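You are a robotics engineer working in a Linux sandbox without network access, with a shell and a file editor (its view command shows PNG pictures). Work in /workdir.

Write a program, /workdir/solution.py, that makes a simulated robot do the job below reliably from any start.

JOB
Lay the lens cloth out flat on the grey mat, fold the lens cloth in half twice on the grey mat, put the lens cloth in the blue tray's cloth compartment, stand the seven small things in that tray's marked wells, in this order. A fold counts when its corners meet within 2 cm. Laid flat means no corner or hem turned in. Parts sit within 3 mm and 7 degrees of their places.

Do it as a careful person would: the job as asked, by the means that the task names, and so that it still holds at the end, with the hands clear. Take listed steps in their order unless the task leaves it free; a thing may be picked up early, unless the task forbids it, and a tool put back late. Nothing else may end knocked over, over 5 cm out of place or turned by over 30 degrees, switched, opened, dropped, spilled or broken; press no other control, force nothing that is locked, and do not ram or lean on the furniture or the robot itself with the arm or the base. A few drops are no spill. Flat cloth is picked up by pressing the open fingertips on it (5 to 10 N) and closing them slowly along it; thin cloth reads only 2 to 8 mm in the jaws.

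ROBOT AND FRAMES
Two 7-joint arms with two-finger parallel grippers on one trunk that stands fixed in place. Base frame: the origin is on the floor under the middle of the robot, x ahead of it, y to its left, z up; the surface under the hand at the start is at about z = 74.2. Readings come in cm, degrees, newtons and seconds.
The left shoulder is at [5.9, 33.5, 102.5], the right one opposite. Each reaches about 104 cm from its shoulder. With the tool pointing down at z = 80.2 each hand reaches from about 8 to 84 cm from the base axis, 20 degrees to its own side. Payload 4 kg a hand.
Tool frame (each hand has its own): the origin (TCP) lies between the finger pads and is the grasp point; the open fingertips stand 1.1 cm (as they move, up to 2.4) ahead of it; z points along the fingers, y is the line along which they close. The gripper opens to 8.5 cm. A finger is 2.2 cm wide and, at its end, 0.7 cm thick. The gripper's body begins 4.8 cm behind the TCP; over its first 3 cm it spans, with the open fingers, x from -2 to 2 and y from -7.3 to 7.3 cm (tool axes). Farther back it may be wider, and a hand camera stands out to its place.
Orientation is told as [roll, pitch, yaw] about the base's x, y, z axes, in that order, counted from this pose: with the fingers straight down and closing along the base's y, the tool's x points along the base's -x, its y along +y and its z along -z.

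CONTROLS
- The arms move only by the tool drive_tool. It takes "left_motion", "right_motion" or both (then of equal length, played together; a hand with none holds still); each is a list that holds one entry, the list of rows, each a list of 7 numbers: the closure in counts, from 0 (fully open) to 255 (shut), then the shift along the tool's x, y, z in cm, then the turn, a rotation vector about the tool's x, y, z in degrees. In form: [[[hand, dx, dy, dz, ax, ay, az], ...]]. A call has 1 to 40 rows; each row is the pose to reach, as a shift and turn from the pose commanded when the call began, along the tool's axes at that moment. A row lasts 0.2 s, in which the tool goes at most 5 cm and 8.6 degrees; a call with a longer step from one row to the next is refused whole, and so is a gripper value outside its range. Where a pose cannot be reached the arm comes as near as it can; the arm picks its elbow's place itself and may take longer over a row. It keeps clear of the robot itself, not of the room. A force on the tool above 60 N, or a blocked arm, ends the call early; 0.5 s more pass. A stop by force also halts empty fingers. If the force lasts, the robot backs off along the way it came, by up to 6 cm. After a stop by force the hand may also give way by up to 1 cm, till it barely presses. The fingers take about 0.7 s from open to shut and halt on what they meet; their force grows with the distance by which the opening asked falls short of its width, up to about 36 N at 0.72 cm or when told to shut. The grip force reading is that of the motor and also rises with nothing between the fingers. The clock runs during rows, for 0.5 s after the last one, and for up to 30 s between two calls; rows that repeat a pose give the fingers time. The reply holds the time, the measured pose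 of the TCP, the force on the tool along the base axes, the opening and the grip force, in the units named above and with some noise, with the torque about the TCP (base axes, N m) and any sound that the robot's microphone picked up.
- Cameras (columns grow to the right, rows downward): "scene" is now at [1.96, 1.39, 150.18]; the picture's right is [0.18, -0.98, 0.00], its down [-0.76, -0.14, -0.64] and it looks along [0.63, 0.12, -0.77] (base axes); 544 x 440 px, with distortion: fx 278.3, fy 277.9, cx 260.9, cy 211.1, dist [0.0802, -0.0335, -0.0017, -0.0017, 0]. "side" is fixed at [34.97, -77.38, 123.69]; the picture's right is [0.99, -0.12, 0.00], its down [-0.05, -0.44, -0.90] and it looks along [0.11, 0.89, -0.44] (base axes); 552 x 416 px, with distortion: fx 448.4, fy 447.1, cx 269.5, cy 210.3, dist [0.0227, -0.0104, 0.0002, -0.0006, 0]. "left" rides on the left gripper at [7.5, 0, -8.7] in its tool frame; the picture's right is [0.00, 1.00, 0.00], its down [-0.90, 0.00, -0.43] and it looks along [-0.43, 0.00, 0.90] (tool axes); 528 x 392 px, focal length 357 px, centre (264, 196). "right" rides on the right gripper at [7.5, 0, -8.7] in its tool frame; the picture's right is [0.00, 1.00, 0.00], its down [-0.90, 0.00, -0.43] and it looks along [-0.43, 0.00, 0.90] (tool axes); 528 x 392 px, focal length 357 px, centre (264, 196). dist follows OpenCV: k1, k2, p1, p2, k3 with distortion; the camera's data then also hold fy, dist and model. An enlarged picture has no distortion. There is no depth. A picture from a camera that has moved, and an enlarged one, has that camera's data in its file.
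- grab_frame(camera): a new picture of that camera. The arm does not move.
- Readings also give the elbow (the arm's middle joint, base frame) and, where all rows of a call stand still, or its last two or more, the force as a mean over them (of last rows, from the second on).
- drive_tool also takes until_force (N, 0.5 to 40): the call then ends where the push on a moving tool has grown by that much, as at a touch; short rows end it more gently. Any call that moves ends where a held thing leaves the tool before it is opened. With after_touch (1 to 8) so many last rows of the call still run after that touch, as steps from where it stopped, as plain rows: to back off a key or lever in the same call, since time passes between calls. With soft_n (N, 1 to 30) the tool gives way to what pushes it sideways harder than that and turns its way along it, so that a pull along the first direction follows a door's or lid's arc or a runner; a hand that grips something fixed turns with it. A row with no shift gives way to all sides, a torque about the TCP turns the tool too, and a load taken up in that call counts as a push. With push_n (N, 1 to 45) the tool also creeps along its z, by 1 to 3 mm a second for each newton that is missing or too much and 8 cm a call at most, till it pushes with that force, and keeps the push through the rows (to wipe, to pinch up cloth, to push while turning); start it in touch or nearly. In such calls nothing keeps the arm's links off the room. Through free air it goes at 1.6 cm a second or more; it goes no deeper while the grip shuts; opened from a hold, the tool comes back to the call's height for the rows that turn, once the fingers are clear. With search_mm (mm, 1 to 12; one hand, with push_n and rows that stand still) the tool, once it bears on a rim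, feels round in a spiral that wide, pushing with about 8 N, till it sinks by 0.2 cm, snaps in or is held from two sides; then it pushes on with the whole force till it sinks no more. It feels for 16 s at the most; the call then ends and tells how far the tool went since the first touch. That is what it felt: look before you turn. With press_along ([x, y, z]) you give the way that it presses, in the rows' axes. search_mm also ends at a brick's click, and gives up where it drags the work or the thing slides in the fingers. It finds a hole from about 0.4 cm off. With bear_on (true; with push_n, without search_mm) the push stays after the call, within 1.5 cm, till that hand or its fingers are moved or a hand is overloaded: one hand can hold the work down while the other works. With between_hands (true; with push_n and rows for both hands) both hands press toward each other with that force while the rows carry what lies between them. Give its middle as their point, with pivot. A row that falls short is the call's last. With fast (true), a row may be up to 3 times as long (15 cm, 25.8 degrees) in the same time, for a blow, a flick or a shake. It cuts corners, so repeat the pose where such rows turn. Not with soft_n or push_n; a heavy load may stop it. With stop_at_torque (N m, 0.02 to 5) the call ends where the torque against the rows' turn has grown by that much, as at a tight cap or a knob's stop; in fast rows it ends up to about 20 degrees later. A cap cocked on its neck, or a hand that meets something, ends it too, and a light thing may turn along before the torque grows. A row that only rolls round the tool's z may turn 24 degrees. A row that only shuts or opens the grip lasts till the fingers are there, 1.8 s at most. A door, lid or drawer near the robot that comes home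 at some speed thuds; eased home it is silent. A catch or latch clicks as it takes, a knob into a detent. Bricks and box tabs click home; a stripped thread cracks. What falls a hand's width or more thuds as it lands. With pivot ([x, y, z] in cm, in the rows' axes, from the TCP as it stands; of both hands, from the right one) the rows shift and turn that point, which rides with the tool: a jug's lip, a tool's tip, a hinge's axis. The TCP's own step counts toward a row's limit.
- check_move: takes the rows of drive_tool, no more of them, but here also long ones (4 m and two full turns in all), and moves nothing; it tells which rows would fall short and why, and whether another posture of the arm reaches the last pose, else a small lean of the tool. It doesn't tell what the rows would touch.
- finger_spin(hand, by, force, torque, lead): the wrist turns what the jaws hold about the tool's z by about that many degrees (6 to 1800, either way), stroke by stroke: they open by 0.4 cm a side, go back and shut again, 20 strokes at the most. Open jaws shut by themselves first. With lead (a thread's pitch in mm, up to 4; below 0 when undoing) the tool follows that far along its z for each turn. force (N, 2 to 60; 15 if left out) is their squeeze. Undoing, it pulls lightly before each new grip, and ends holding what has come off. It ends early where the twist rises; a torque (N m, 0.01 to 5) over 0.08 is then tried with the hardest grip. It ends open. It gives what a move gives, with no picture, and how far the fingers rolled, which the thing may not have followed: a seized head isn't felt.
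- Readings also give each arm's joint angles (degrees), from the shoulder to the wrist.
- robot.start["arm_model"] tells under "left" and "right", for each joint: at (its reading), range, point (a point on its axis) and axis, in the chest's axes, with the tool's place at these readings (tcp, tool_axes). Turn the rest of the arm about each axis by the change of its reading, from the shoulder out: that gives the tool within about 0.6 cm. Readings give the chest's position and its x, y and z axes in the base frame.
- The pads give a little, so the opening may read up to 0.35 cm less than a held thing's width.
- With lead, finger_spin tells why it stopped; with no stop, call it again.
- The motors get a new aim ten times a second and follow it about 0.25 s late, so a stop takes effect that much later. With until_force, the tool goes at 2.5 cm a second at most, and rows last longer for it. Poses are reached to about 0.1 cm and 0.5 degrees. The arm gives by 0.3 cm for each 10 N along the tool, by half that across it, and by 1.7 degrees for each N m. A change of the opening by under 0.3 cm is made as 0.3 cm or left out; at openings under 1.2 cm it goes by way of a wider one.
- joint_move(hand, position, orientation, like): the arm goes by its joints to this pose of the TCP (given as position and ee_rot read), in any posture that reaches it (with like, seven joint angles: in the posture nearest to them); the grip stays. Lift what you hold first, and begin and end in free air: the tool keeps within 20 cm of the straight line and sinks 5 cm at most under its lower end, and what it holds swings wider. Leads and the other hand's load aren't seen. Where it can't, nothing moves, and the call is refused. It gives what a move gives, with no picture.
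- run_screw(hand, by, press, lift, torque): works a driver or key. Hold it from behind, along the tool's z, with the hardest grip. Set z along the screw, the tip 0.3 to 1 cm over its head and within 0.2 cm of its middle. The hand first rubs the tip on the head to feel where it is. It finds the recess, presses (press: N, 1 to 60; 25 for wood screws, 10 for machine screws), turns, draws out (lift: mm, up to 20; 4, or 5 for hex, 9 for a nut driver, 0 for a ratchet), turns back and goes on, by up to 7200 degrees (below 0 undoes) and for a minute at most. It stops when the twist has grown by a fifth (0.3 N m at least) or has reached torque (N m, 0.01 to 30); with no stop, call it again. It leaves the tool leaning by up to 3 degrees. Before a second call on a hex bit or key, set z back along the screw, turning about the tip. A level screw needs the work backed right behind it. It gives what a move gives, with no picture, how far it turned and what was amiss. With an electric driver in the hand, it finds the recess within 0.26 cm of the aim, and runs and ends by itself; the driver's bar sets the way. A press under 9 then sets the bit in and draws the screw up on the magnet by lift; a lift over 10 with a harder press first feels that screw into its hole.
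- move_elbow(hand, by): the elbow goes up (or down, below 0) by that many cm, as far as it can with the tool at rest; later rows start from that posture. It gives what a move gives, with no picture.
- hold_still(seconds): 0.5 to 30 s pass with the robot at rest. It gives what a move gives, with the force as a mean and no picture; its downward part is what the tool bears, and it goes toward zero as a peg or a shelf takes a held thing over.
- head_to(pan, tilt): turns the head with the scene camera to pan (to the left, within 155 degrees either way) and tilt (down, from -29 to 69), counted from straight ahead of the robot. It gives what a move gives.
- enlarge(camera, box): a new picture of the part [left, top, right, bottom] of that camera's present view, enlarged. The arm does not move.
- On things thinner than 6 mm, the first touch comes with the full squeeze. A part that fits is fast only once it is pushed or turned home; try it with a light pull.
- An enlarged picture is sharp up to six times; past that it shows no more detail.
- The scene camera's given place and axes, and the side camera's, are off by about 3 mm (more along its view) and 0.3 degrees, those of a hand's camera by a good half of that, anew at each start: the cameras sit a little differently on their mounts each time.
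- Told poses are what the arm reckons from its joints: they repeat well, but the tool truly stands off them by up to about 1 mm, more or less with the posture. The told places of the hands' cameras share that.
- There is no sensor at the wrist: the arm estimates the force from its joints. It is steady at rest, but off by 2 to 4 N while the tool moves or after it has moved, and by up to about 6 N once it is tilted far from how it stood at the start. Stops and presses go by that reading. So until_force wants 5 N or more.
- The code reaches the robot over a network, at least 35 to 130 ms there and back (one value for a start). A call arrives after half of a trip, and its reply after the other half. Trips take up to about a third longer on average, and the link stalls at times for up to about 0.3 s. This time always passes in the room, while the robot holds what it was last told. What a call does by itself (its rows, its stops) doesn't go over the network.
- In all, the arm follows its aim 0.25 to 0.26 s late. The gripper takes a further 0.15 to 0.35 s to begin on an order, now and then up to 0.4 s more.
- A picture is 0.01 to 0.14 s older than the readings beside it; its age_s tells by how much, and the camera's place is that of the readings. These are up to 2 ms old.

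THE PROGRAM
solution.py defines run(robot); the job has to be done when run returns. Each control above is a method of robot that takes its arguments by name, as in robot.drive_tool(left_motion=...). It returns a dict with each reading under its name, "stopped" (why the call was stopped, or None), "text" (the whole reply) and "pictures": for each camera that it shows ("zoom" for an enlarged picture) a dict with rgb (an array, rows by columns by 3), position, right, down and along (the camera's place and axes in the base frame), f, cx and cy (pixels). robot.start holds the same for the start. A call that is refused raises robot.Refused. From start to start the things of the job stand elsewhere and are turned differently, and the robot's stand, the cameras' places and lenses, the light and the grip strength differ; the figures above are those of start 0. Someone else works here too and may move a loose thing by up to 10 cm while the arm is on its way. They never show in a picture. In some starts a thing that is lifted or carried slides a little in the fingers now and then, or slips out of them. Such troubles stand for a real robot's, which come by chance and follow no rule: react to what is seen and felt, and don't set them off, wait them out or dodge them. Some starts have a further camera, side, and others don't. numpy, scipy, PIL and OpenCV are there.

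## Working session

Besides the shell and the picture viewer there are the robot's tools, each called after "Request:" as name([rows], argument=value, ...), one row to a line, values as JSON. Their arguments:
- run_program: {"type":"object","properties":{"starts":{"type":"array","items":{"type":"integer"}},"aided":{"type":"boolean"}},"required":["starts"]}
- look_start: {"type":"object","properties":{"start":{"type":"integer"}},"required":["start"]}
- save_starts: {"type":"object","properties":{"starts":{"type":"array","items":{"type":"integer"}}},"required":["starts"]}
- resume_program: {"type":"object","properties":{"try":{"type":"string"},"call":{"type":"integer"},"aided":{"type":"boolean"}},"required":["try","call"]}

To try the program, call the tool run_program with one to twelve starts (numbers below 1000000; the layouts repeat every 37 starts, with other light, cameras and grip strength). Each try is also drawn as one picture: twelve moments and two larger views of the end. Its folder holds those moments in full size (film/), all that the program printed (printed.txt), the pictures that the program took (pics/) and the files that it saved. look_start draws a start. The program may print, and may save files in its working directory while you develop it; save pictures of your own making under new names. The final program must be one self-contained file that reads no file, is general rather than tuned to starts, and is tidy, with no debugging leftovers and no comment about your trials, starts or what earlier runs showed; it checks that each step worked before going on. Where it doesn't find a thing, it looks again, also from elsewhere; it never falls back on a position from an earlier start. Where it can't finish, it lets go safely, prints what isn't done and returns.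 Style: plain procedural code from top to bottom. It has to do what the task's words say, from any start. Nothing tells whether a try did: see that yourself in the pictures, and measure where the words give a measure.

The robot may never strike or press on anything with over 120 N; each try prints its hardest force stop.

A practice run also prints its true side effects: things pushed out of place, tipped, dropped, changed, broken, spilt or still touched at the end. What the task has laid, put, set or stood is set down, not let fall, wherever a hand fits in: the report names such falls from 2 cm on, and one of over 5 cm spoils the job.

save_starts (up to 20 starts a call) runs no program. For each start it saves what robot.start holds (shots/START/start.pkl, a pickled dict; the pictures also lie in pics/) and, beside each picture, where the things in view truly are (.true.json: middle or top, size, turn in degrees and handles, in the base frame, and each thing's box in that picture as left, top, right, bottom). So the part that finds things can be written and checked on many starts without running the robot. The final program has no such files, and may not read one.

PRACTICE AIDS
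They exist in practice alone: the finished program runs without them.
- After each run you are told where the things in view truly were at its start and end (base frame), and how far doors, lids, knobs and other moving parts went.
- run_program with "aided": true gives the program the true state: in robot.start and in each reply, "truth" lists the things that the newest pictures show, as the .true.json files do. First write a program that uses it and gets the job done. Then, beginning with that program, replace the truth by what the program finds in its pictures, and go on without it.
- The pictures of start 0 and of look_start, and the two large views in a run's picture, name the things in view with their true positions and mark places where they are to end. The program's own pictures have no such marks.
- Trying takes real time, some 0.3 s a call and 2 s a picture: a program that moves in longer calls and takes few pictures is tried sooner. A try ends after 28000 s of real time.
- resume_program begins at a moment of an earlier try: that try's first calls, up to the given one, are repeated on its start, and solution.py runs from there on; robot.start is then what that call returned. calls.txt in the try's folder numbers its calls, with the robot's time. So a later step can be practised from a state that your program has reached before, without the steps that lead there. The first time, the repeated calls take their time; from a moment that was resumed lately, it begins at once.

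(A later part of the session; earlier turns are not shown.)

```bash
cd /workdir/dev; cat cloth.py
```

```text
# ---------------------------------------------------------------- the cloth: seeing it

def cloth_in(pic, grid):
    """The cloth from above: a mask, its points, its outline and its share of the open size; None if unseen."""
    mask = ndimage.binary_fill_holes(largest(sample(pic, pinkness(pic), grid) > 0.5))
    if mask.sum() * CELL ** 2 < 30:
        return None
    edge, points = contour_of(mask)[:, 0], grid[mask][:, :2]
    inner = ndimage.binary_erosion(mask, iterations=2).astype(np.float32)
    light = np.log(sample(pic, pic["tone"].sum(-1), grid) + 0.02)
    light = cv2.GaussianBlur(light * inner, (0, 0), 1.5) / (cv2.GaussianBlur(inner, (0, 0), 1.5) + 1e-6)
    relief = 100 * np.maximum(np.hypot(*np.gradient(light)) / CELL * inner - 0.05, 0)
    return dict(pic=pic, mask=mask, grid=grid, points=points, outline=grid[edge[:, 1], edge[:, 0], :2],
                relief=relief[mask], middle=points.mean(0), share=len(points) * CELL ** 2 / CLOTH_SIDE ** 2)


def contour_of(mask):
    return max(cv2.findContours(mask.astype(np.uint8), cv2.RETR_EXTERNAL, cv2.CHAIN_APPROX_NONE)[0], key=len)


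def see_cloth():
    """Clears the view and looks for the cloth from the head."""
    park()
    grid = level_grid(on_bench(5, 0), 65, MAT_TOP, 0.5)
    for aim in ((0, 8), (0, 40), (0, -30), (30, 0)):
        turn_head(on_bench(*aim))
        mask = largest(sample(S["scene"], pinkness(S["scene"]), grid) > 0.5)
        if mask.sum() > 200:
            low, high = grid[mask].min(0) - 3, grid[mask].max(0) + 3
            pic = zoom("scene", S["scene"], [vec(x, y, MAT_TOP) for x in (low[0], high[0]) for y in (low[1], high[1])])
            return cloth_in(pic, level_grid((low + high) / 2, max(high - low) / 2 + 1, MAT_TOP + 0.2, CELL))
    return None


def cloth_tips(cloth):
    """Tips of the outline: their place, the direction into the cloth, their angle and how creased they look."""
    outline, points, tips = cloth["outline"], cloth["points"], []
    near = [points[np.linalg.norm(points - p, axis=1) < 4.5] for p in outline]
    angles = np.array([len(n) for n in near]) * CELL ** 2 / (math.pi * 4.5 ** 2) * 360
    for k in np.argsort(angles):
        if angles[k] < 140 and all(norm(outline[k] - t["p"]) > 6 for t in tips):
            creased = cloth["relief"][np.linalg.norm(points - outline[k], axis=1) < 8].mean()
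            tips.append(dict(p=outline[k], inward=unit(near[k].mean(0) - outline[k]), angle=angles[k], creased=creased))
    return tips


def frame_round(cloth):
    """The corners of the least rectangle round the cloth, keyed by their signs along the bench's x and y."""
    corners = cv2.boxPoints(cv2.minAreaRect(cloth["outline"].astype(np.float32))).astype(float)
    local = from_bench(corners)
    local -= local.mean(0)
    first = np.argmax(local.sum(1))
    order = np.argsort([(heading(q) - heading(local[first]) + 1) % 360 for q in local])
    return dict(zip(((1, 1), (-1, 1), (-1, -1), (1, -1)), corners[order]))


def corner_gaps(cloth):
    """How far the outline stays from each corner of its frame; a corner that is sharp is granted a little."""
    frame, gaps = frame_round(cloth), {}
    for (x, y), corner in frame.items():
        apart = np.linalg.norm(cloth["outline"] - corner, axis=1)
        near = cloth["outline"][apart < apart.min() + 6] @ np.c_[unit(corner - frame[-x, y]), unit(corner - frame[x, -y])]
        gaps[x, y] = max(apart.min() - 0.35 * (near.max(0).sum() - near.sum(1).max() < 1.35), 0)
    return gaps


def frame_size(cloth):
    c = frame_round(cloth)
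    return vec(norm(c[1, 1] - c[-1, 1]), norm(c[1, 1] - c[1, -1]))


def side_middle(frame, side):
    return np.mean([c for k, c in frame.items() if np.dot(k, side) > 0], axis=0)


def side_flaws(cloth, side):
    """How creased the cloth looks along one side, and how much is missing at that side's corners."""
    frame = frame_round(cloth)
    middle = side_middle(frame, side)
    strip = (middle - cloth["points"]) @ unit(middle - cloth["middle"]) < 6
    return cloth["relief"][strip].mean() + sum(gap for k, gap in corner_gaps(cloth).items() if np.dot(k, side) > 0)


def is_flat(cloth):
    return cloth["share"] > 0.945 and min(frame_size(cloth)) > 29.1 and max(corner_gaps(cloth).values()) < 1.3


# ---------------------------------------------------------------- the cloth: handling it

def press_height(opening, lean):
    """The TCP's height when the fingertips rest on the cloth."""
    a = math.radians(norm(lean))
    return MAT_TOP + 0.13 + tip_ahead(opening) * math.cos(a) + 1.0 * math.sin(a)


def corner_pose(spot, lean, opening):
    """The TCP's place when the lower corners of the leaning fingertips touch the cloth at spot."""
    a = math.radians(norm(lean))
    return vec(spot + (1.05 * math.cos(a) - tip_ahead(opening) * math.sin(a)) * unit(lean), press_height(opening, lean))


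def plan_pinch(hand, xy, closing, partner=None, turn=0.0, aside=0.0):
    """A pose to pinch at xy, closing near the given heading, with the wrist tilted aside from the partner hand."""
    p, plans = vec(xy, 76.5), []
    for off in (0, 15, -15, 30, -30, 45, -45, 60, -60, 75, -75, 90):
        for flip in (0, 180):
            yaw = wrist_yaw(hand, p, closing + off - 90 + flip)
            wanted = aside and aside * toward(yaw) @ unit(partner - xy)
            leans = [a * toward(yaw) for a in sorted(range(-40, 41, 2), key=lambda a: abs(a - wanted))]
            lean = next((a for a in leans if not overreach(hand, p + 2 * UP, a)), None)
            if lean is None or abs(swing(hand, p, yaw)) > WRIST_SWING:
                continue
            cost = abs(off) + 1.5 * norm(lean - wanted * toward(yaw)) + aside + max(abs(swing(hand, p, yaw + turn)) - 135, 0)
            cost += 200 * max(1 - gripper_gap(p, tool_axes(yaw, lean), PINCH_OPENING, obstacles()), 0)
            cost += 100 * max(-21.3 - from_bench(xy)[0], 0)
            if partner is not None and toward(yaw) @ unit(partner - xy) < -0.3:
                cost += 30 + 10 * max(27 - norm(partner - xy), 0)
            plans.append(dict(xy=xy, yaw=yaw, lean=lean, cost=cost))
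    return min(plans, key=lambda plan: plan["cost"], default=dict(cost=1e4))


def hover(plans, opening):
    """Brings the hands from above to just over their planned places."""
    move({h: [dict(p=vec(pos(h)[:2], max(pos(h)[2], 92))),
              dict(p=vec(plan["xy"], 92), yaw=plan["yaw"], lean=plan["lean"], opening=opening)]
          for h, plan in plans.items()})
    move({h: [dict(p=vec(plan["xy"], 78.5), lean=plan["lean"])] for h, plan in plans.items()}, rest=1)


def pinch(plans, opening=PINCH_OPENING):
    """Presses the open fingertips on the cloth, shuts them and lifts a little; tells which hands hold it."""
    hover(plans, opening)
    move({h: [dict(p=vec(plan["xy"], press_height(opening, plan["lean"]) + 0.1), step=1)] for h, plan in plans.items()})
    play({h: [(pos(h), axes(h), g) for g in (opening,) * 4 + (0,)] for h in plans}, push_n=8)
    move({h: [dict(p=pos(h) + 3 * UP, step=1.5)] for h in plans}, rest=2)
    return holding(plans)


def holding(hands):
    return [h for h in hands if width(h) > 0.06]


def let_go(hands):
    """Lowers the hands to the mat, opens them and lifts them clear."""
    move({h: [dict(p=vec(pos(h)[:2], 77.5), step=2)] for h in hands})
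    move({h: [dict(opening=4)] for h in hands}, rest=3)
    move({h: [dict(p=pos(h) + 10 * UP, step=3)] for h in hands})


def easy_yaw(hand, p, yaw):
    """The nearest yaw that the wrist can keep at p."""
    turned = swing(hand, p, yaw)
    return yaw - turned + np.clip(turned, -WRIST_SWING, WRIST_SWING)


def lay(ends, way, path):
    """Lays the hanging cloth down along way; path holds (distance short of each hand's end, height) pairs."""
    def stop(h, back, z):
        p = vec(ends[h] - back * way, z)
        return dict(p=p, step=2.5, lean=(0, 0), yaw=easy_yaw(h, p, attitude(h)[0]))

    move({h: [stop(h, *path[0])] for h in ends}, rest=3)
    move({h: [stop(h, *point) for point in path[1:]] for h in ends})
    let_go(ends)


def lay_with_one(hand):
    """Lifts the cloth right off the bench with one hand and draws it out slantwise over the mat."""
    here = from_bench(pos(hand))
    stops = [vec(on_bench(here[0] + 2, here[1] - 4 * np.sign(here[1])), 88), vec(on_bench(0.7 * here[0], 0), 106)]
    go(hand, *[dict(p=p, step=3, lean=(0, 0), yaw=easy_yaw(hand, p, attitude(hand)[0])) for p in stops])
    way = toward(S["yaw"] + 50)
    lay({hand: S["mat"] + 17 * way}, way, ((42, 118), (40, 110), (31, 99), (19, 88), (8, 80), (0, 77.5)))
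    return -way


def lay_with_two(plans, turn, way, end):
    """Lifts the cloth by two pinches, swings them square to the bench, stretches it and lays it down."""
    middle, line = (pos("left") + pos("right"))[:2] / 2, (pos("left") - pos("right"))[:2]
    span, across = norm(line) - 1, toward(S["yaw"] + 90)
    routes = {h: [] for h in HANDS}
    for t in np.linspace(0, 1, 6):
        for h in HANDS:
            xy = middle + t * (S["mat"] - middle) + SIDE[h] * span / 2 * toward(heading(line) + t * turn)
            p = vec(xy, 97 + 11 * min(2 * t, 1))
            routes[h].append(dict(p=p, step=3, lean=(0, 0), yaw=easy_yaw(h, p, plans[h]["yaw"] + t * turn)))
    move(routes, rest=2)
    if len(holding(HANDS)) == 2:
        move({h: [dict(p=vec(S["mat"] + SIDE[h] * min(span + 12, 35) / 2 * across, 108), step=0.5)] for h in HANDS},
             until_force=5)
        span = norm(pos("left") - pos("right")) - 0.6
    ends = {h: on_bench(way * end, SIDE[h] * min(span, 32) / 2) for h in HANDS}
    lay(ends, way * toward(S["yaw"]), ((38, 105), (36, 100), (27, 92), (16, 84), (7, 79), (0, 77.5)))
    return -way * toward(S["yaw"])


def plan_press(hand, xy, partner, shift):
    """A pose to press shut fingertips on the cloth at xy and to draw them along by shift."""
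    places = [vec(xy + share * shift, 76.5) for share in (0, 0.5, 1)]

    def cost(yaw):
        gap = min(gripper_gap(p, tool_axes(yaw, lean_to_reach(hand, p)), 0, obstacles()) for p in places)
        turned = max(abs(swing(hand, p, yaw)) for p in places)
        return abs(wrap(yaw - heading(partner - xy))) + 200 * max(1 - gap, 0) + 30 * max(2 - gap, 0) + 9 * max(turned - 150, 0)

    yaw = min((wrist_yaw(hand, places[0], heading(partner - xy) + off) for off in range(-90, 91, 30)), key=cost)
    lean = max((lean_to_reach(hand, p + 2 * UP) for p in places), key=norm)
    return dict(xy=xy - 2.4 * np.radians(lean), yaw=yaw, lean=lean, shift=shift, cost=cost(yaw) + 2 * norm(lean))


def drag(spots, shifts):
    """Presses both hands' shut fingertips on the cloth and draws it along the mat."""
    options = [{h: plan_press(h, spots[k], spots[1 - k], shifts[k]) for k, h in enumerate(pair)}
               for pair in (HANDS, HANDS[::-1])]
    plans = min(options, key=lambda plans: sum(p["cost"] for p in plans.values()) + 30 * max(21 - arms_apart(plans), 0))
    hover(plans, 0)
    for h in HANDS:
        go(h, dict(p=pos(h) - 4 * UP, step=0.5), until_force=5)
    move({h: [dict(p=pos(h) - 0.1 * UP), dict(p=pos(h) + vec(plan["shift"], -0.1), step=1)] for h, plan in plans.items()})
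    move({h: [dict(p=pos(h) + 10 * UP)] for h in HANDS})


def slide(hand, p, shift, speed):
    """Sets the hand down at p from just above it, draws it along by shift and lifts it a little."""
    end = p + vec(shift, 0)
    go(hand, dict(p=p + 0.6 * UP, step=1), dict(p=p, step=0.3), dict(p=p), dict(p=end, step=speed), dict(p=end),
       dict(p=end + 2 * UP, step=1))


def stroke(hand, xy, shift, z):
    """Draws the shut fingertips from xy by shift, at the height z."""
    plan = plan_press(hand, xy, xy + toward(bearing(hand, xy) - 90 * SIDE[hand]), shift)
    p = vec(plan["xy"], z + np.abs(tool_axes(plan["yaw"], plan["lean"])[2]) @ (1.0, 0.65, tip_ahead(0)))
    rise(hand, 88)
    go(hand, dict(p=vec(p[:2], 88), yaw=plan["yaw"], lean=plan["lean"], opening=0), dict(p=p + 2 * UP, step=3), rest=1)
    slide(hand, p, shift, 0.6)
    rise(hand, 88)


def drag_side(cloth, side, least):
    """Draws one side (a sign along the bench's x or y) outward to its place on the mat, and by least at any rate."""
    frame = frame_round(cloth)
    keys = [k for k in frame if np.dot(k, side) > 0]
    spots = [spot_inside(cloth, frame[k], 1.2) for k in keys]
    out = np.mean([from_bench(frame[k]) @ side for k in keys])
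    reach = min(max(CLOTH_SIDE / 2, out + least), MAT_HALF + (2 if side[0] else 0.5))
    goals = [on_bench(*(reach * vec(side) + (CLOTH_SIDE / 2 + 0.2) * (vec(k) - side))) for k in keys]
    shifts = [goal - frame[k] for k, goal in zip(keys, goals)]
    line = unit(spots[0] - spots[1])
    sideways = (shifts[0] + shifts[1]) / 2 @ line
    drag(spots, [s - (sideways - np.clip(sideways, -0.3 * least, 0.3 * least)) * line for s in shifts])


def spot_inside(cloth, corner, margin):
    """The point nearest to corner that lies that far inside the outline, clear of the table's edge and of the things."""
    inner = cloth["grid"][ndimage.distance_transform_edt(cloth["mask"]) * CELL > margin][:, :2]
    crowding = sum(3 * np.maximum(8.5 - np.linalg.norm(inner - thing["xy"], axis=1), 0) for thing in S["loose"])
    return inner[np.argmin(np.linalg.norm(inner - corner, axis=1) + crowding + 99 * (from_bench(inner)[:, 0] < -20.5))]


# ---------------------------------------------------------------- the cloth: laying it out flat

def time_left():
    """The real seconds that remain for getting the folds right."""
    return S["began"] + FOLDING_TIME - time.time()


def times_held(held, xy):
    """In how many rounds on end the part of the cloth at xy was pinched; held lists places and counts."""
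    return max([times for place, times in held if norm(place - xy) < 9], default=0)


def plan_two(cloth, trailing, attempt, held, layered):
    """The best two tips to take, one of them on the side that trailed: the ends of a hem if one shows."""
    pairs, options = list(itertools.permutations(cloth_tips(cloth), 2)), []
    last = (cloth["outline"] @ trailing).max()
    widest = max(pairs, key=lambda pair: norm(pair[0]["p"] - pair[1]["p"]), default=())
    diagonal = [t["p"] for t in widest if norm(widest[0]["p"] - widest[1]["p"]) > 34]
    for a, b in pairs:
        line = a["p"] - b["p"]
        length, turn = norm(line), wrap(S["yaw"] + 90 - heading(line))
        behind = sorted(last - t["p"] @ trailing for t in (a, b))
        if length < 20 or abs(turn) > 105 or behind[0] > (5 if cloth["share"] < 0.6 else 40):
            continue
        body = left_of(unit(line)) * np.sign((cloth["middle"] - a["p"]) @ left_of(line))
        hem = ((cloth["outline"] - a["p"]) @ body).min() > (-5 if diagonal else -3.3) and length < 33.5
        grips = {}
        for h, tip in (("left", a), ("right", b)):
            xy = tip["p"] + (3.1, 3.7, 2.7)[attempt % 3] * tip["inward"]
            closing = heading(body) + (0, 0, 90)[attempt % 3] + (0 if hem else 45)
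            apex = all(norm(tip["p"] - p) > 9 for p in diagonal) if diagonal else last - tip["p"] @ trailing < 5
            if hem and layered:
                xy, closing = tip["p"] + 4 * tip["inward"] + 2.3 * body, heading(body)
            elif hem and apex and (0.36 if diagonal else 0.42) < cloth["share"] < 0.58 and tip["angle"] > 68 and length > 23.5:
                xy, closing = xy + 5 * tip["inward"], heading(tip["inward"]) + 90
            elif hem and cloth["share"] > 0.6 and (length < 27.5 or tip["creased"] > 4):
                xy = xy + 2 * body
            grips[h] = (xy, closing)
        for aside in (0, 20):
            plans = {h: plan_pinch(h, *grips[h], grips[OTHER[h]][0], turn, aside) for h in HANDS}
            cost = sum(plan["cost"] for plan in plans.values()) / 8
            if cost < 30 and arms_apart(plans) > 16.5 and norm(grips["left"][0] - grips["right"][0]) > 14:
                cost += sum(t["angle"] / 25 + min(t["creased"], 12) / 2 for t in (a, b)) + abs(turn) / 20
                cost += sum(6 * max(times_held(held, t["p"]) - 1, 0) for t in (a, b))
                cost += behind[0] / 2 + behind[1] / 4 + (1.5 * abs(length - 30) - 25 if hem else abs(length - 33))
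                way = -1 if hem and toward(heading(body) + turn) @ toward(S["yaw"]) > 0 else 1
                end = 17 if hem else np.clip(60 - norm(S["mat"]), 4, 12)
                options.append(dict(plans=plans, turn=turn, way=way, end=end, cost=cost))
                break
    return min(options, key=lambda option: option["cost"], default=None)


def plan_one(cloth, pull, attempt, layered):
    """A hand and a pinch near the end of the cloth that lies farthest along pull; well inside it if that is layered."""
    options = []
    for tip in cloth_tips(cloth):
        for inset in (6.5, 8.0) if layered else (3.2, 4.5, 6.5):
            xy = tip["p"] + (inset + attempt % 3 * 0.6) * tip["inward"]
            for h in S["hands"]:
                plan = plan_pinch(h, xy, heading(tip["inward"]) + (45, -45, 90)[attempt % 3])
                cost = plan["cost"] / 8 + inset - (tip["p"] - cloth["middle"]) @ pull + tip["angle"] / 20
                options.append((cost + norm(xy - SHOULDER[h][:2]) / 10, h, plan))
    return min(options, key=lambda option: option[0])[1:]


def is_in_place(cloth):
    frame = frame_round(cloth)
    turn = wrap(heading(frame[1, 1] - frame[-1, 1]) - S["yaw"])
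    return abs(turn) < 6 and abs(from_bench(np.array(list(frame.values())))).max() < MAT_HALF - 0.8


def best_drag(cloth, tried, ahead):
    """The side to draw outward, and how far: away from what is tucked in, or to bring a flat cloth into place."""
    short, off, options = CLOTH_SIDE - 0.3 - frame_size(cloth), from_bench(cloth["middle"]), []
    for side in ((1, 0), (-1, 0), (0, 1), (0, -1)):
        missing, flaws = max(np.abs(side) @ short, 0), side_flaws(cloth, -vec(side))
        if is_flat(cloth):
            options.append((-off @ side, side, 1.0))
        elif side not in tried and (missing > 0.5 or max(corner_gaps(cloth).values()) > 1.3 and flaws > 2.5):
            if missing < 2 or flaws > 2.5 or side[0] * ahead > 0 or side[1]:
                options.append((2 * missing + min(flaws, 6) / 2 + 2 * side[0] * ahead, side, 2 * missing + 3))
    return max(options)[1:] if options else None


def smooth_out(cloth, trailing):
    """Draws a nearly open cloth along the mat, which rolls out what is tucked under it; stops when that gains nothing."""
    tried, idle, ahead = [], 0, trailing @ toward(S["yaw"])
    for _ in range(9):
        before, pull = cloth["share"], best_drag(cloth, tried, ahead)
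        if not pull or (is_in_place(cloth) if is_flat(cloth) else idle >= 2):
            break
        drag_side(cloth, vec(pull[0]), pull[1])
        cloth, ahead = see_cloth(), ahead * (not pull[0][0])
        if cloth is None or cloth["share"] < 0.68:
            break
        tried, idle = ([pull[0]], 0) if cloth["share"] > before + 0.015 else (tried + [pull[0]], idle + 1)
    return cloth


def pull_ear(cloth):
    """Pins the cloth with one hand while the other nips the corner that is turned over and draws it outward."""
    gaps = corner_gaps(cloth)
    key = max(gaps, key=gaps.get)
    corner, hand = frame_round(cloth)[key], HANDS[key[1] < 0]
    out, ear = unit(corner - cloth["middle"]), spot_inside(cloth, corner, 0.7)
    end, anchor = corner + 1.5 * out, cloth["middle"] - 7 * out
    nip, pin = plan_pinch(hand, end, heading(out), anchor), plan_press(OTHER[hand], anchor, ear, vec(0, 0))
    if nip["cost"] > 120 or arms_apart({hand: {**nip, "xy": ear}, OTHER[hand]: pin}) < 16.5:
        return
    hover({OTHER[hand]: pin}, 0)
    go(OTHER[hand], dict(p=pos(OTHER[hand]) - 4 * UP, step=0.5), until_force=6)
    ear, z = ear - 2.4 * np.radians(nip["lean"]), press_height(0, nip["lean"]) + 0.2
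    hover({hand: {**nip, "xy": ear}}, 4)
    go(hand, dict(p=vec(ear, z), step=1), dict(opening=0), rest=4)
    go(hand, dict(p=vec(end, z + 0.3), step=0.4), until_force=6)
    go(hand, dict(opening=4), rest=3)
    move({h: [dict(p=pos(h) + 10 * UP)] for h in HANDS})


def lay_flat(folded):
    """Works the crumpled or folded cloth open until it lies flat and square on the mat; gives its last view, or None."""
    best, attempt, missed, held, trailing = 0.0, 0, False, [], toward(S["yaw"] + 155)
    while time_left() > -1200:
        cloth = see_cloth()
        if cloth and cloth["share"] > 0.68 and max(frame_size(cloth)) < 33 and not missed:
            cloth = smooth_out(cloth, trailing)
        if cloth is None or is_flat(cloth) and is_in_place(cloth):
            return cloth
        attempt, best = (0, cloth["share"]) if cloth["share"] > best + 0.02 else (attempt + 1, best)
        if attempt >= 2 and attempt % 3 != 1 and cloth["share"] > 0.88 and max(corner_gaps(cloth).values()) > 1.3:
            pull_ear(cloth)
            continue
        aside, layered = from_bench(cloth["middle"])[1], folded and not held
        two = abs(aside) < 15 and (held or cloth["share"] > 0.33) and plan_two(cloth, trailing, attempt, held, layered)
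        pull = unit(S["mat"] - cloth["middle"]) if aside > 15 else toward(S["yaw"] + 135) if aside < -15 else trailing
        plans = two["plans"] if two else dict([plan_one(cloth, pull, attempt, layered)])
        missed = len(pinch(plans)) < len(plans)
        if missed:
            let_go(plans)
        else:
            trailing = lay_with_two(plans, two["turn"], two["way"], two["end"]) if two else lay_with_one(*plans)
        held = [(pos(h)[:2], times_held(held, plan["xy"]) + 1) for h, plan in plans.items()]
    return None
```

```bash
cd /workdir/dev; cat fold.py; cat e60.py; ls /workdir /workdir/*/ | head -150
```

```text
# ---------------------------------------------------------------- the cloth: folding it

FOLD_OPENING = 6.6
SCOOP_OPENING = 6.8


def outline_beyond(cloth, spot, out):
    """The outline's outermost point on the line through spot along out."""
    aside = abs((cloth["outline"] - spot) @ left_of(out))
    return spot + ((cloth["outline"][aside < aside.min() + 1.1] - spot) @ out).max() * out


def edge_of(cloth, side):
    """The middle of one side of the outline (a sign along the bench's x or y), and the way out of it."""
    frame = frame_round(cloth)
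    out = unit(side_middle(frame, vec(side)) - side_middle(frame, -vec(side)))
    flanks = [outline_beyond(cloth, side_middle(frame, vec(side)) - 4 * out, sign * left_of(out)) for sign in (1, -1)]
    return outline_beyond(cloth, np.mean(flanks, axis=0), out), out


def has_size(cloth, deep, wide):
    """Whether the cloth fills a rectangle of about that size along the bench's x and y."""
    if cloth is None:
        return False
    more = frame_size(cloth) - (deep, wide)
    return -1.6 < more.min() and more.max() < 2.4 and cloth["share"] * CLOTH_SIDE ** 2 > 0.88 * deep * wide


def lay_doubled(ends, way, leans, tilt):
    """Lays the cloth that hangs doubled from both hands down along way, the fold last, and lets it go."""
    def stop(h, back, z, share):
        p = vec(ends[h] - back * way, z)
        return dict(p=p, step=2.2, lean=leans[h] - share * tilt * way, yaw=easy_yaw(h, p, attitude(h)[0]))

    path = ((19, 89.5, 0.2), (13, 85.5, 0.5), (7, 81.5, 0.8), (3, 78.7, 1), (0, 77.4, 1))
    move({h: [stop(h, 20, 92, 0)] for h in HANDS}, rest=3)
    move({h: [stop(h, *point) for point in path] for h in HANDS})
    move({h: [dict(opening=3.0)] for h in HANDS}, rest=3)
    clear = {h: pos(h) - 5 * axes(h)[:, 2] for h in HANDS}
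    move({h: [dict(p=clear[h], step=1.5), dict(p=clear[h] + 8 * UP)] for h in HANDS})


def fold_once(cloth):
    """Lifts the cloth by the middles of its side hems and lays it down doubled, with its hems toward the robot."""
    edges = {h: edge_of(cloth, (0, SIDE[h])) for h in HANDS}
    spots = {h: edge - 1.5 * out for h, (edge, out) in edges.items()}
    across = unit(spots["left"] - spots["right"])
    plans = {h: plan_pinch(h, spots[h], heading(across) + 90, spots[OTHER[h]]) for h in HANDS}
    if len(pinch(plans, FOLD_OPENING)) < 2:
        return let_go(HANDS)
    move({h: [dict(p=vec(spots[h], 92), lean=(0, 0), step=2)] for h in HANDS})
    move({h: [dict(p=pos(h) + vec(2.5 * SIDE[h] * across, 0), step=0.4)] for h in HANDS}, until_force=5)
    if len(holding(HANDS)) < 2:
        return let_go(HANDS)
    half = norm(pos("left") - pos("right")) / 2 - 0.2
    x, y = np.clip(51 - S["mat"][0], -2.0, 12), np.clip(-S["mat"][1] / 4, -1.0, 2.5)
    lay_doubled({h: on_bench(x, y + SIDE[h] * half) for h in HANDS}, toward(S["yaw"]), {h: vec(0, 0) for h in HANDS}, 25)


def edge_marks(light, inside, slope):
    """From 0 to 1: how plainly the edge of a layer shows, running slantwise to the side of slope."""
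    def rate(blur, order):
        return ndimage.gaussian_filter(light, blur, order=(order, 0))

    plainness = 0
    for raw, degrees in itertools.product((rate(1.2, 2), rate(1.2, 1) - rate(4, 1)), range(20, 71, 10)):
        end = np.round(12 * toward(slope * degrees)).astype(int)
        line = cv2.line(np.zeros((25, 25)), (12 - end).tolist(), (12 + end).tolist(), 1)
        along = cv2.filter2D(raw, -1, line)
        plainness = np.maximum(plainness, along / (np.median(abs(along[inside])) + 1e-9))
    return np.clip(plainness / 6 - 0.9, 0, 1)


def outline_tips(cloth, unseen, grid, depth):
    """The places where the outline of a corner juts outward."""
    rim, tips = ndimage.binary_dilation(unseen, iterations=4), []

    def add(row, column, apart):
        if not rim[row, column] and all(norm(grid[row, column, :2] - tip) > apart for tip in tips):
            tips.append(grid[row, column, :2])

    for coarseness in (3, 9):
        bends = cv2.approxPolyDP(contour_of(cloth), coarseness, True)[:, 0]
        for a, b, c in zip(np.roll(bends, 1, 0), bends, np.roll(bends, -1, 0)):
            if wrap(heading(b - a) - heading(c - b)) > 50 and unit(unit(b - a) + unit(b - c))[1] < -0.6:
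                add(b[1], b[0], 0.5)
    for k in signal.find_peaks(-np.where(cloth, depth, 9).min(0), prominence=0.15)[0]:
        add(cloth[:, k].argmax(), k, 0.8)
    return tips or [grid[cloth][depth[cloth].argmin(), :2]]


def read_corner(pic, corner, inward):
    """The top layer's corner, where the two innermost edges meet, and the tips of the outline; None if unseen."""
    depth, across = np.meshgrid(np.arange(-4, 7, 0.04), np.arange(-6, 6, 0.04), indexing="ij")
    grid = corner + depth[..., None] * vec(inward, 0) + across[..., None] * vec(left_of(inward), 0)
    pink = sample(pic, pinkness(pic), grid, np.nan)
    cloth, unseen = ndimage.binary_fill_holes(largest(pink > 0.5)), np.isnan(pink)
    if cloth.sum() < 5000:
        return None
    light = np.log(sample(pic, pic["tone"].sum(-1), grid) + 0.02)
    light = light[tuple(ndimage.distance_transform_edt(unseen, return_distances=False, return_indices=True))]
    border, totals = cloth & ~ndimage.binary_erosion(cloth | unseen, iterations=3, border_value=1), []
    for slope in (-1, 1):
        marks = np.maximum(edge_marks(light, ndimage.binary_erosion(cloth, iterations=5), slope) * cloth, border)
        deeper = ndimage.maximum_filter1d(np.roll(marks, -7, 0) * (depth < 6.5), 100, axis=0, origin=-50, mode="constant")
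        total = (marks - 0.8 * deeper - (~cloth & ~unseen))[:, ::2][:, ::-slope]
        for k in range(1, total.shape[1]):
            total[:, k] += 0.96 * ndimage.maximum_filter1d(np.roll(total[:, k - 1], -1), 4, origin=-2, mode="constant")
        totals.append(total[:, ::-slope])
    score = np.minimum(*totals) + 0.3 * sum(totals)
    top = grid[:, ::2][np.unravel_index(score.argmax(), score.shape)][:2] - 0.15 * inward
    return top, outline_tips(cloth, unseen, grid, depth)


def look_down(hand, eye, way):
    """A picture from the hand's camera as it stands over eye and looks down and along way."""
    yaw = easy_yaw(hand, eye, wrist_yaw(hand, eye + 7.5 * way, heading(way)))
    p = vec(eye + 7.5 * toward(yaw), 88)
    rise(hand, 88)
    go(hand, dict(p=p, yaw=easy_yaw(hand, p, yaw), lean=(0, 0), opening=FULL_OPENING), rest=2)
    return photo(hand)


def see_corner(hand, corner, inward):
    """Looks into a corner of the folded cloth from outside."""
    pic = look_down(hand, corner[:2] - 12 * inward, inward)
    return read_corner(zoom(hand, pic, level_grid(corner[:2] + 2.5 * inward, 4.5, corner[2], 9)), corner, inward)


def outermost(cloth, way):
    return cloth["outline"][np.argmax(cloth["outline"] @ way)]


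def square_up(cloth):
    """Strokes the upper half's corners onto the lower one's; gives the wider gap that stays between them."""
    todo, gaps, stroked = list(HANDS), {}, {h: [9.0] for h in HANDS}
    while todo:
        hand = todo.pop(0)
        inward = toward(S["yaw"] - 45 * SIDE[hand])
        seen = see_corner(hand, vec(outermost(cloth, -inward), MAT_TOP + 0.25), inward)
        if not seen:
            return math.inf
        top, lower = seen[0], max(seen[1], key=lambda tip: norm(tip - seen[0]))
        gaps[hand] = norm(lower - top)
        if 0.5 + 0.25 * len(stroked[hand]) < gaps[hand] < stroked[hand][-1] - 0.2:
            stroke(hand, top + 3 * inward, min(gaps[hand], 2.5) * unit(lower - top), MAT_TOP + 0.02)
            stroked[hand].append(gaps[hand] if len(stroked[hand]) < 3 else 0)
            todo = [hand, OTHER[hand]]
    return max(gaps.values())


def edge_plan(hand, spot, inward, pitch):
    """The pose that sets the outer corners of both fingertips on spot, leaning inward by as much of pitch as is in reach."""
    def plan(degrees):
        a = math.radians(degrees)
        inset = 1.05 * math.cos(a) - tip_ahead(FOLD_OPENING) * math.sin(a)
        p = vec(spot + inset * inward, press_height(FOLD_OPENING, degrees))
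        return dict(p=p, xy=p[:2], yaw=wrist_yaw(hand, p, heading(inward)), lean=degrees * inward, pitch=degrees)

    return min(map(plan, range(-4, 31)), key=lambda q: abs(q["pitch"] - pitch) + 9 * abs(overreach(hand, q["p"], q["lean"])))


def stand_over(hand, plan, height):
    go(hand, dict(p=plan["p"] + height * UP, yaw=plan["yaw"], lean=plan["lean"], step=2), rest=1)


def darkest_line(dark):
    """Per column, the row of the smooth line that gathers most of dark; and how far it stands out from other lines."""
    ahead, behind = dark.copy(), dark.copy()
    for k in range(1, dark.shape[1]):
        ahead[:, k] += ndimage.maximum_filter1d(ahead[:, k - 1], 7)
        behind[:, -1 - k] += ndimage.maximum_filter1d(behind[:, -k], 7)
    through = ahead + behind - dark
    return through.argmax(0), (through.max() / dark.shape[1]) / (1.5 * np.median(abs(dark)))


def see_hems(hand, hem, inward):
    """Looks into the doubled cloth's open side; gives, for both fingertips, the outline's place and the upper hem's depth."""
    along, depth = np.arange(-6, 6, 0.05) + 0.025, np.arange(-2.5, 2.5, 0.03)
    line = np.c_[hem + along[:, None] * left_of(inward), np.full(len(along), MAT_TOP + 0.15)]
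    pic = zoom(hand, photo(hand), [line[[0, -1]] + vec(d * inward, 0) for d in (-2, 4)])
    outline = depth[np.argmax(sample(pic, pinkness(pic), line + depth[:, None, None] * vec(inward, 0)) > 0.5, axis=0)]
    line += ndimage.gaussian_filter1d(outline, 5, mode="nearest")[:, None] * vec(inward, 0)
    light = np.log(sample(pic, pic["tone"].sum(-1), line + (depth[:, None, None] + 2.65) * vec(inward, 0)) + 0.02)
    dark = ndimage.gaussian_filter1d(light.reshape(len(depth), -1, 10).mean(-1), 1.3, axis=0, order=2, mode="nearest")
    rows, strength = darkest_line(dark[4:110])
    tips = np.searchsorted(along, vec(-1, 1) * (FOLD_OPENING / 2 + 0.3))
    return line[tips, :2], (depth[rows[tips // 10] + 4] + 2.65) * (strength > 2.2)


def bare_lower_hem(hand, hem, inward):
    """Rakes the upper hem's middle back till the lower one shows by a strip; gives the pose to pinch both, or None."""
    for k in range(6):
        stand_over(hand, edge_plan(hand, hem + 1.5 * inward, inward, 22), 5)
        ends, margins = see_hems(hand, hem, inward)
        hem, inward = ends.mean(0), left_of(unit(ends[0] - ends[1]))
        pitch = max(edge_plan(hand, hem, inward, 22)["pitch"], 10)
        bare = 0.32 / math.tan(math.radians(pitch))
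        narrow = margins.min() < bare + 0.15 - 0.04 * k
        if not narrow and margins.mean() < bare + 1.0:
            upper = ends + np.maximum(margins, bare + 0.25)[:, None] * inward
            return edge_plan(hand, upper.mean(0) - bare * inward, left_of(unit(upper[0] - upper[1])), pitch)
        shift = bare + 0.65 + 0.1 * k - margins.min() if narrow else bare + 0.3 - margins.mean()
        rake = edge_plan(hand, hem + (margins.max() + 1.0) * inward, inward, 0)
        stand_over(hand, rake, 1.2)
        slide(hand, rake["p"] - (0.1 + 0.02 * k) * UP, shift * inward, 0.5)
    return None


def press_and_shut(plans):
    move({h: [dict(p=plan["p"] + 1.5 * UP, yaw=plan["yaw"], lean=plan["lean"], step=2), dict(p=plan["p"] + 0.15 * UP, step=1)]
          for h, plan in plans.items()}, rest=1)
    play({h: [(pos(h), axes(h), g) for g in (FOLD_OPENING,) * 4 + (0,)] for h in plans}, push_n=8)
    move({h: [dict(p=pos(h) + 0.3 * UP, step=1)] for h in plans})


def strain(plans):
    """How awkward it is for the hands to lift the doubled cloth by these pinches and to lay it down."""
    cost = 0.0
    for (hand, plan), (y, z) in itertools.product(plans.items(), ((0, 0), (15, 15), (-5, 0))):
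        p = plan["p"] + vec(y * toward(S["yaw"] + 90), z)
        cost += abs(overreach(hand, p, plan["lean"])) + max(abs(swing(hand, p, plan["yaw"])) - WRIST_SWING, 0) / 3
    return cost - sum(plan["pitch"] for plan in plans.values()) + 3 * max(19 - arms_apart(plans), 0)


def fold_again(cloth):
    """Lifts the doubled cloth by the middles of its hems and of its fold and lays it down in four, toward the tray."""
    (hem, _), (crease, inward) = edge_of(cloth, (-1, 0)), edge_of(cloth, (1, 0))
    hem, crease = hem + 0.15 * left_of(inward), crease + 0.45 * left_of(inward) - 0.6 * inward
    options = {h: {h: edge_plan(h, hem, inward, 22), OTHER[h]: edge_plan(OTHER[h], crease, -inward, 18)} for h in HANDS}
    near = min(HANDS[::-1], key=lambda h: round(strain(options[h])))
    far, plans = OTHER[near], options[near]
    hover({near: plans[near]}, FOLD_OPENING)
    plans[near] = bare_lower_hem(near, hem, inward)
    if plans[near] is None:
        return
    plans[far]["p"][2] += 0.1
    hover({far: plans[far]}, FOLD_OPENING)
    press_and_shut(plans)
    spots, leans = {h: pos(h)[:2] for h in HANDS}, {h: plans[h]["lean"] for h in HANDS}
    move({h: [dict(p=vec(spots[h], 81), lean=leans[h], step=1.2)] for h in HANDS}, rest=1)
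    if len(holding(HANDS)) < 2:
        return let_go(HANDS)
    turn, middle = wrap(S["yaw"] - heading(spots[far] - spots[near])), (spots[far] + spots[near]) / 2
    spin, way = turned(turn)[:2, :2], toward(S["yaw"] - 90)
    spots, leans = {h: middle + spin @ (spots[h] - middle) for h in HANDS}, {h: spin @ leans[h] for h in HANDS}
    move({h: [dict(p=vec(spots[h], 92), yaw=attitude(h)[0] + turn, lean=leans[h], step=2)] for h in HANDS})
    lay_doubled({h: spots[h] + (6 - (middle - S["mat"]) @ way) * way for h in HANDS}, way, leans, 15)


def align_corners(cloth, floor):
    """Strokes the four corners together where the folds say that they belong; gives how far apart they stay."""
    ahead, left = toward(S["yaw"]), toward(S["yaw"] + 90)
    hand, inward = "right", unit(ahead - left)
    pic = look_down(hand, cloth["middle"] + 13 * inward, -inward)
    cloth = cloth_in(pic, level_grid(cloth["middle"], 14, floor + 0.3, CELL))
    if cloth is None or not 0.17 < cloth["share"] < 0.32:
        return math.inf
    corner, goal = outermost(cloth, -inward), None
    crease, fold = outline_beyond(cloth, corner - 2.5 * left, ahead), outline_beyond(cloth, corner + 3 * ahead, -left)
    for strokes in range(4):
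        seen = see_corner(hand, vec(corner, floor + 0.35), inward)
        if not seen:
            return math.inf
        top, tips = seen
        if goal is None:
            goal = np.mean(tips, axis=0)
            goal = goal + max((crease - goal) @ ahead - 14.9, 0) * ahead - max((goal - fold) @ left - 14.8, 0) * left
        spread = max(norm(a - b) for a, b in itertools.combinations([top, goal, *tips], 2))
        if spread < 1.1 or not 0.7 < norm(goal - top) < (5 if floor > MAT_TOP else 2.8) or strokes == 3:
            break
        stroke(hand, top + 2.5 * inward, min(norm(goal - top) + 0.2, 3) * unit(goal - top), floor + 0.16)
    return spread


def scoop(hand, edge, inward):
    """Pins the folded cloth with one finger while the other sweeps its last fold up against it: all layers are held."""
    xy = edge + (SCOOP_OPENING / 2 - 0.7) * inward
    yaw = min((wrist_yaw(hand, xy, heading(inward) + quarter) for quarter in (90, -90)), key=lambda y: abs(swing(hand, xy, y)))
    hover({hand: dict(xy=xy, yaw=yaw, lean=4 * inward)}, SCOOP_OPENING)
    go(hand, dict(p=vec(xy, MAT_TOP + 0.4 + tip_ahead(SCOOP_OPENING)), step=1))
    gaps = vec([SCOOP_OPENING] * 3, np.linspace(SCOOP_OPENING, 1.5, 11), [1.5] * 3)
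    places = [pos(hand) + vec((SCOOP_OPENING - gap) / 2 * inward, 0) for gap in gaps]
    play({hand: [(p, axes(hand), gap) for p, gap in zip(places, vec(gaps[:14], 0, 0, 0))]}, push_n=8)


def carry_to_tray(cloth):
    """Takes the folded cloth by its last fold, trails it over the tray's wall and lays it in the compartment."""
    hand, (edge, out), way = "right", edge_of(cloth, (0, -1)), toward(S["tray"][2] - 90)
    scoop(hand, edge - 2.2 * left_of(out), -out)
    yaw = attitude(hand)[0] + wrap(heading(way) - heading(out))
    go(hand, dict(p=vec(pos(hand)[:2] + 2 * out, 80), lean=-10 * out, step=1.5), rest=1)
    if not holding([hand]):
        return let_go([hand])
    goal = in_tray(*COMPARTMENT) - 1.4 * left_of(way)
    path = ((-15, 83, 10), (-7, 83, 10), (-1, 81, 10), (3.8, 78.8, 15))
    go(hand, *[dict(p=vec(goal + s * way, z), yaw=yaw, lean=-lean * way, step=1.5) for s, z, lean in path], turn=5)
    go(hand, dict(opening=4), rest=3)
    go(hand, dict(p=pos(hand) - 4 * axes(hand)[:, 2], step=1.5), dict(p=pos(hand) + 10 * UP))


class Stop(Exception): pass
def ear_test():
    see=globals()["see_cloth"]; n=[0]
    def hook():
        c=see()
        if time.time()-S["t0"]>1000: raise Stop()
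        while c and c["share"]>0.80 and max(frame_size(c))<33:
            mark("EAR before",c["share"],{k:round(g,1) for k,g in corner_gaps(c).items()}); cv2.imwrite("e%da.png"%n[0],c["pic"]["rgb"][...,::-1])
            S["pull"]=True; pull_ear(c); S["pull"]=False; c=see()
            mark("EAR after",c["share"],{k:round(g,1) for k,g in corner_gaps(c).items()}); cv2.imwrite("e%db.png"%n[0],c["pic"]["rgb"][...,::-1]); n[0]+=1
            if n[0]>=3 or time.time()-S["t0"]>1000: raise Stop()
        return c
    globals()["see_cloth"]=hook
    g=globals()["go"]
    def spy(h,*a,**k):
        r=g(h,*a,**k)
        if S.get("pull"): st("   ear",h)
        return r
    globals()["go"]=spy
    lay_flat(False)
def tip_test(kind,turn):
    kinds=[k for k,t in THINGS.items() for _ in t["wells"]]
    def first(k): r=list(kinds); r.remove(k); return [k]+r
    for name in ("take","put_in_well","stand_up","set_down"): wrapf(name,lambda r,h,*a,name=name:(mark(name,h,bool(r),width(h)),late()))
    wrapf("look_closely",lambda r,h,t:mark("look",h,r and (r["xy"].round(1),r["stands"],r["score"]),[(u.get("middle"),u.get("turned")) for u in truth(t["kind"])]))
    if kind=="lens brush" and turn>90:
        mark("torch",stow(first("pen torch"),THINGS["pen torch"]["wells"][0])); kinds.remove("pen torch")
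    t=look_closely("left",survey(first(kind))[0]); plan=plan_take("left",t); take("left",t,plan); t=set_down("left",t,plan,range(0,360,30))
    way=toward(turn); p=t["xy"]-4*way
    go("left",dict(p=vec(p,89),opening=0,yaw=wrist_yaw("left",p,turn),lean=(0,0)),dict(p=vec(p,82.4),step=1),dict(p=vec(p+8*way,82.4),step=0.6),dict(p=vec(p+8*way,89)),rest=5)
    mark("TIPPED",kind); mark("STOWED",stow(first(kind),THINGS[kind]["wells"][0]))
def run(robot):
    begin(robot); find_bench(); find_tray(); survey([k for k,t in THINGS.items() for _ in t["wells"]])
    k=int(abs(S["loose"][0]["xy"][0])*1000)%12
    try:
        if k<6: mark("EARTEST"); ear_test()
        else: mark("TIPTEST"); tip_test(*(("lens brush",150),("lens brush",20),("pen torch",-160),("lens brush",170),("swab tube",120),("lens brush",-130))[k-6])
    except (Stop,Late): mark("stopped")
/workdir:
clean_090.py
dev
pics
runs
shots
solution.py
start0
summ.py

/workdir/dev/:
b1.py
b2.py
b3.py
base.py
bench.py
cam.py
chk.py
cloth.py
cloth_069.py
cloth_071.py
cloth_075.py
cloth_088.py
cv0.py
cv1.py
dbg.py
dcloth.py
dfold.py
dlog.py
dthings.py
e1.py
e10.py
e11.py
e12.py
e13.py
e14.py
e15.py
e16.py
e17.py
e18.py
e19.py
e2.py
e20.py
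e21.py
e22.py
e23.py
e24.py
e25.py
e26.py
e27.py
e28.py
e29.py
e3.py
e30.py
e31.py
e32.py
e33.py
e34.py
e35.py
e36.py
e37.py
e38.py
e39.py
e4.py
e40.py
e41.py
e42.py
e43.py
e44.py
e45.py
e46.py
e47.py
e48.py
e49.py
e5.py
e50.py
e51.py
e52.py
e53.py
e54.py
e55.py
e56.py
e57.py
e58.py
e59.py
e6.py
e60.py
e7.py
e8.py
e9.py
ecommon.py
ehead.py
fake.py
fl.py
fl2.py
fold.py
fold_041.py
fold_060.py
fold_067.py
fold_069.py
fold_071.py
fold_075.py
fold_088.py
fold_old.py
fs.py
l.sh
lib.py
log.sh
main.py
main_088.py
mk.sh
ms.py
reach2.py
replay.py
rs.py
rt.py
s1.py
s2.py
s3.py
s4.py
s5.py
s6.py
see.py
sheet.py
sheet2.py
ss.py
t_act.py
t_all.py
t_apex.py
t_bias.py
t_col.py
t_f1.py
t_f2.py
t_lay.py
t_pred.py
t_rc.py
t_see.py
t_see2.py
t_see3.py
t_skew.py
t_well.py
t_well2.py
things.py
tobs.py
truths.py
vs.py
vv.py
x0.py
x1.py
x2.py
```

```bash
cd /workdir/runs; ls | tail -5; d=$(ls -d *091*); ls $d | head -30; for x in $(ls -d $d/*1059* 2>/dev/null); do ls $x; tail -25 $x/printed.txt | cut -c1-400; tail -4 $x/calls.txt | cut -c1-3000; done
```

```text
091_start1050
091_start1053
091_start1056
091_start1059
091_start1062
091_start1036:
calls.txt
film
film.png
log.txt
pics
printed.txt
solution.py

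091_start1038:
calls.txt
e0a.png
e0b.png
e1a.png
e1b.png
e2a.png
e2b.png
film
film.png
log.txt
pics
printed.txt
solution.py

091_start1039:
calls.txt
e0a.png
e0b.png
e1a.png
e1b.png
calls.txt
film
film.png
log.txt
pics
printed.txt
solution.py
173 393.2 s drive_tool
174 397.5 s drive_tool
175 399.5 s drive_tool
176 401.3 s drive_tool
calls.txt
e0a.png
e0b.png
e1a.png
e1b.png
e2a.png
e2b.png
film
film.png
log.txt
pics
printed.txt
solution.py
143 343.6 s drive_tool
144 350.4 s drive_tool
145 350.5 s grab_frame
146 350.6 s enlarge
calls.txt
e0a.png
e0b.png
e1a.png
e1b.png
e2a.png
e2b.png
film
film.png
log.txt
pics
printed.txt
solution.py
131 320.9 s drive_tool
132 325.1 s drive_tool
133 325.2 s grab_frame
134 325.4 s enlarge
calls.txt
film
film.png
log.txt
pics
printed.txt
solution.py
249 574.3 s drive_tool
250 578.7 s drive_tool
251 580.4 s drive_tool
252 582.2 s drive_tool
calls.txt
e0a.png
e0b.png
e1a.png
e1b.png
e2a.png
e2b.png
film
film.png
log.txt
pics
printed.txt
solution.py
116 268.8 s drive_tool
117 272.8 s drive_tool
118 272.8 s grab_frame
119 272.9 s enlarge
calls.txt
film
film.png
log.txt
pics
printed.txt
solution.py
295 603.0 s drive_tool
296 603.1 s grab_frame
297 606.5 s drive_tool
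298 606.6 s grab_frame
calls.txt
film
film.png
log.txt
pics
printed.txt
solution.py
98 241.4 s drive_tool
99 245.8 s drive_tool
100 247.6 s drive_tool
101 249.6 s drive_tool
calls.txt
film
film.png
log.txt
pics
printed.txt
solution.py
55 133.3 s drive_tool
56 133.3 s grab_frame
57 136.3 s drive_tool
58 136.5 s grab_frame
calls.txt
e0a.png
e0b.png
e1a.png
e1b.png
e2a.png
e2b.png
film
film.png
log.txt
pics
printed.txt
solution.py
131 323.5 s drive_tool
132 330.3 s drive_tool
133 330.5 s grab_frame
134 330.6 s enlarge
calls.txt
film
film.png
log.txt
pics
printed.txt
solution.py
190 418.8 s drive_tool
191 418.8 s grab_frame
192 422.2 s drive_tool
193 422.2 s grab_frame
calls.txt
film
film.png
log.txt
pics
printed.txt
solution.py
  File "solution.py", line 1866, in tip_test
    mark("TIPPED",kind); mark("STOWED",stow(first(kind),THINGS[kind]["wells"][0]))
                                       ~~~~^^^^^^^^^^^^^^^^^^^^^^^^^^^^^^^^^^^^^^
  File "solution.py", line 959, in stow
    thing = look_closely(hand, thing)
  File "solution.py", line 1832, in g
    r=f(*a,**k); after(r,*a,**k); return r
  File "solution.py", line 829, in look_closely
    go(hand, dict(p=p, yaw=easy_yaw(hand, p, yaw), lean=(0, 0), opening=FULL_OPENING), rest=2)
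    ~~^^^^^^^^^^^^^^^^^^^^^^^^^^^^^^^^^^^^^^^^^^^^^^^^^^^^^^^^^^^^^^^^^^^^^^^^^^^^^^^^^^^^^^^^
  File "solution.py", line 210, in go
    return move({hand: ways}, **options)
  File "solution.py", line 206, in move
    return play({h: path + [path[-1]] * rest for h, path in paths.items()}, **options)
  File "solution.py", line 174, in play
    stopped = note(S["robot"].drive_tool(**motions, **options))["stopped"] or ""
                   ~~~~~~~~~~~~~~~~~~~~~^^^^^^^^^^^^^^^^^^^^^^
  File "solution.py", line 1808, in call
    r=getattr(s.r,name)(**k)
           ~~~~~~~~~~~~^^
Refused: row 25 steps farther than a row can; nothing moved
152 346.9 s grab_frame
153 347.0 s enlarge
154 351.2 s drive_tool
155 352.0 s drive_tool
```

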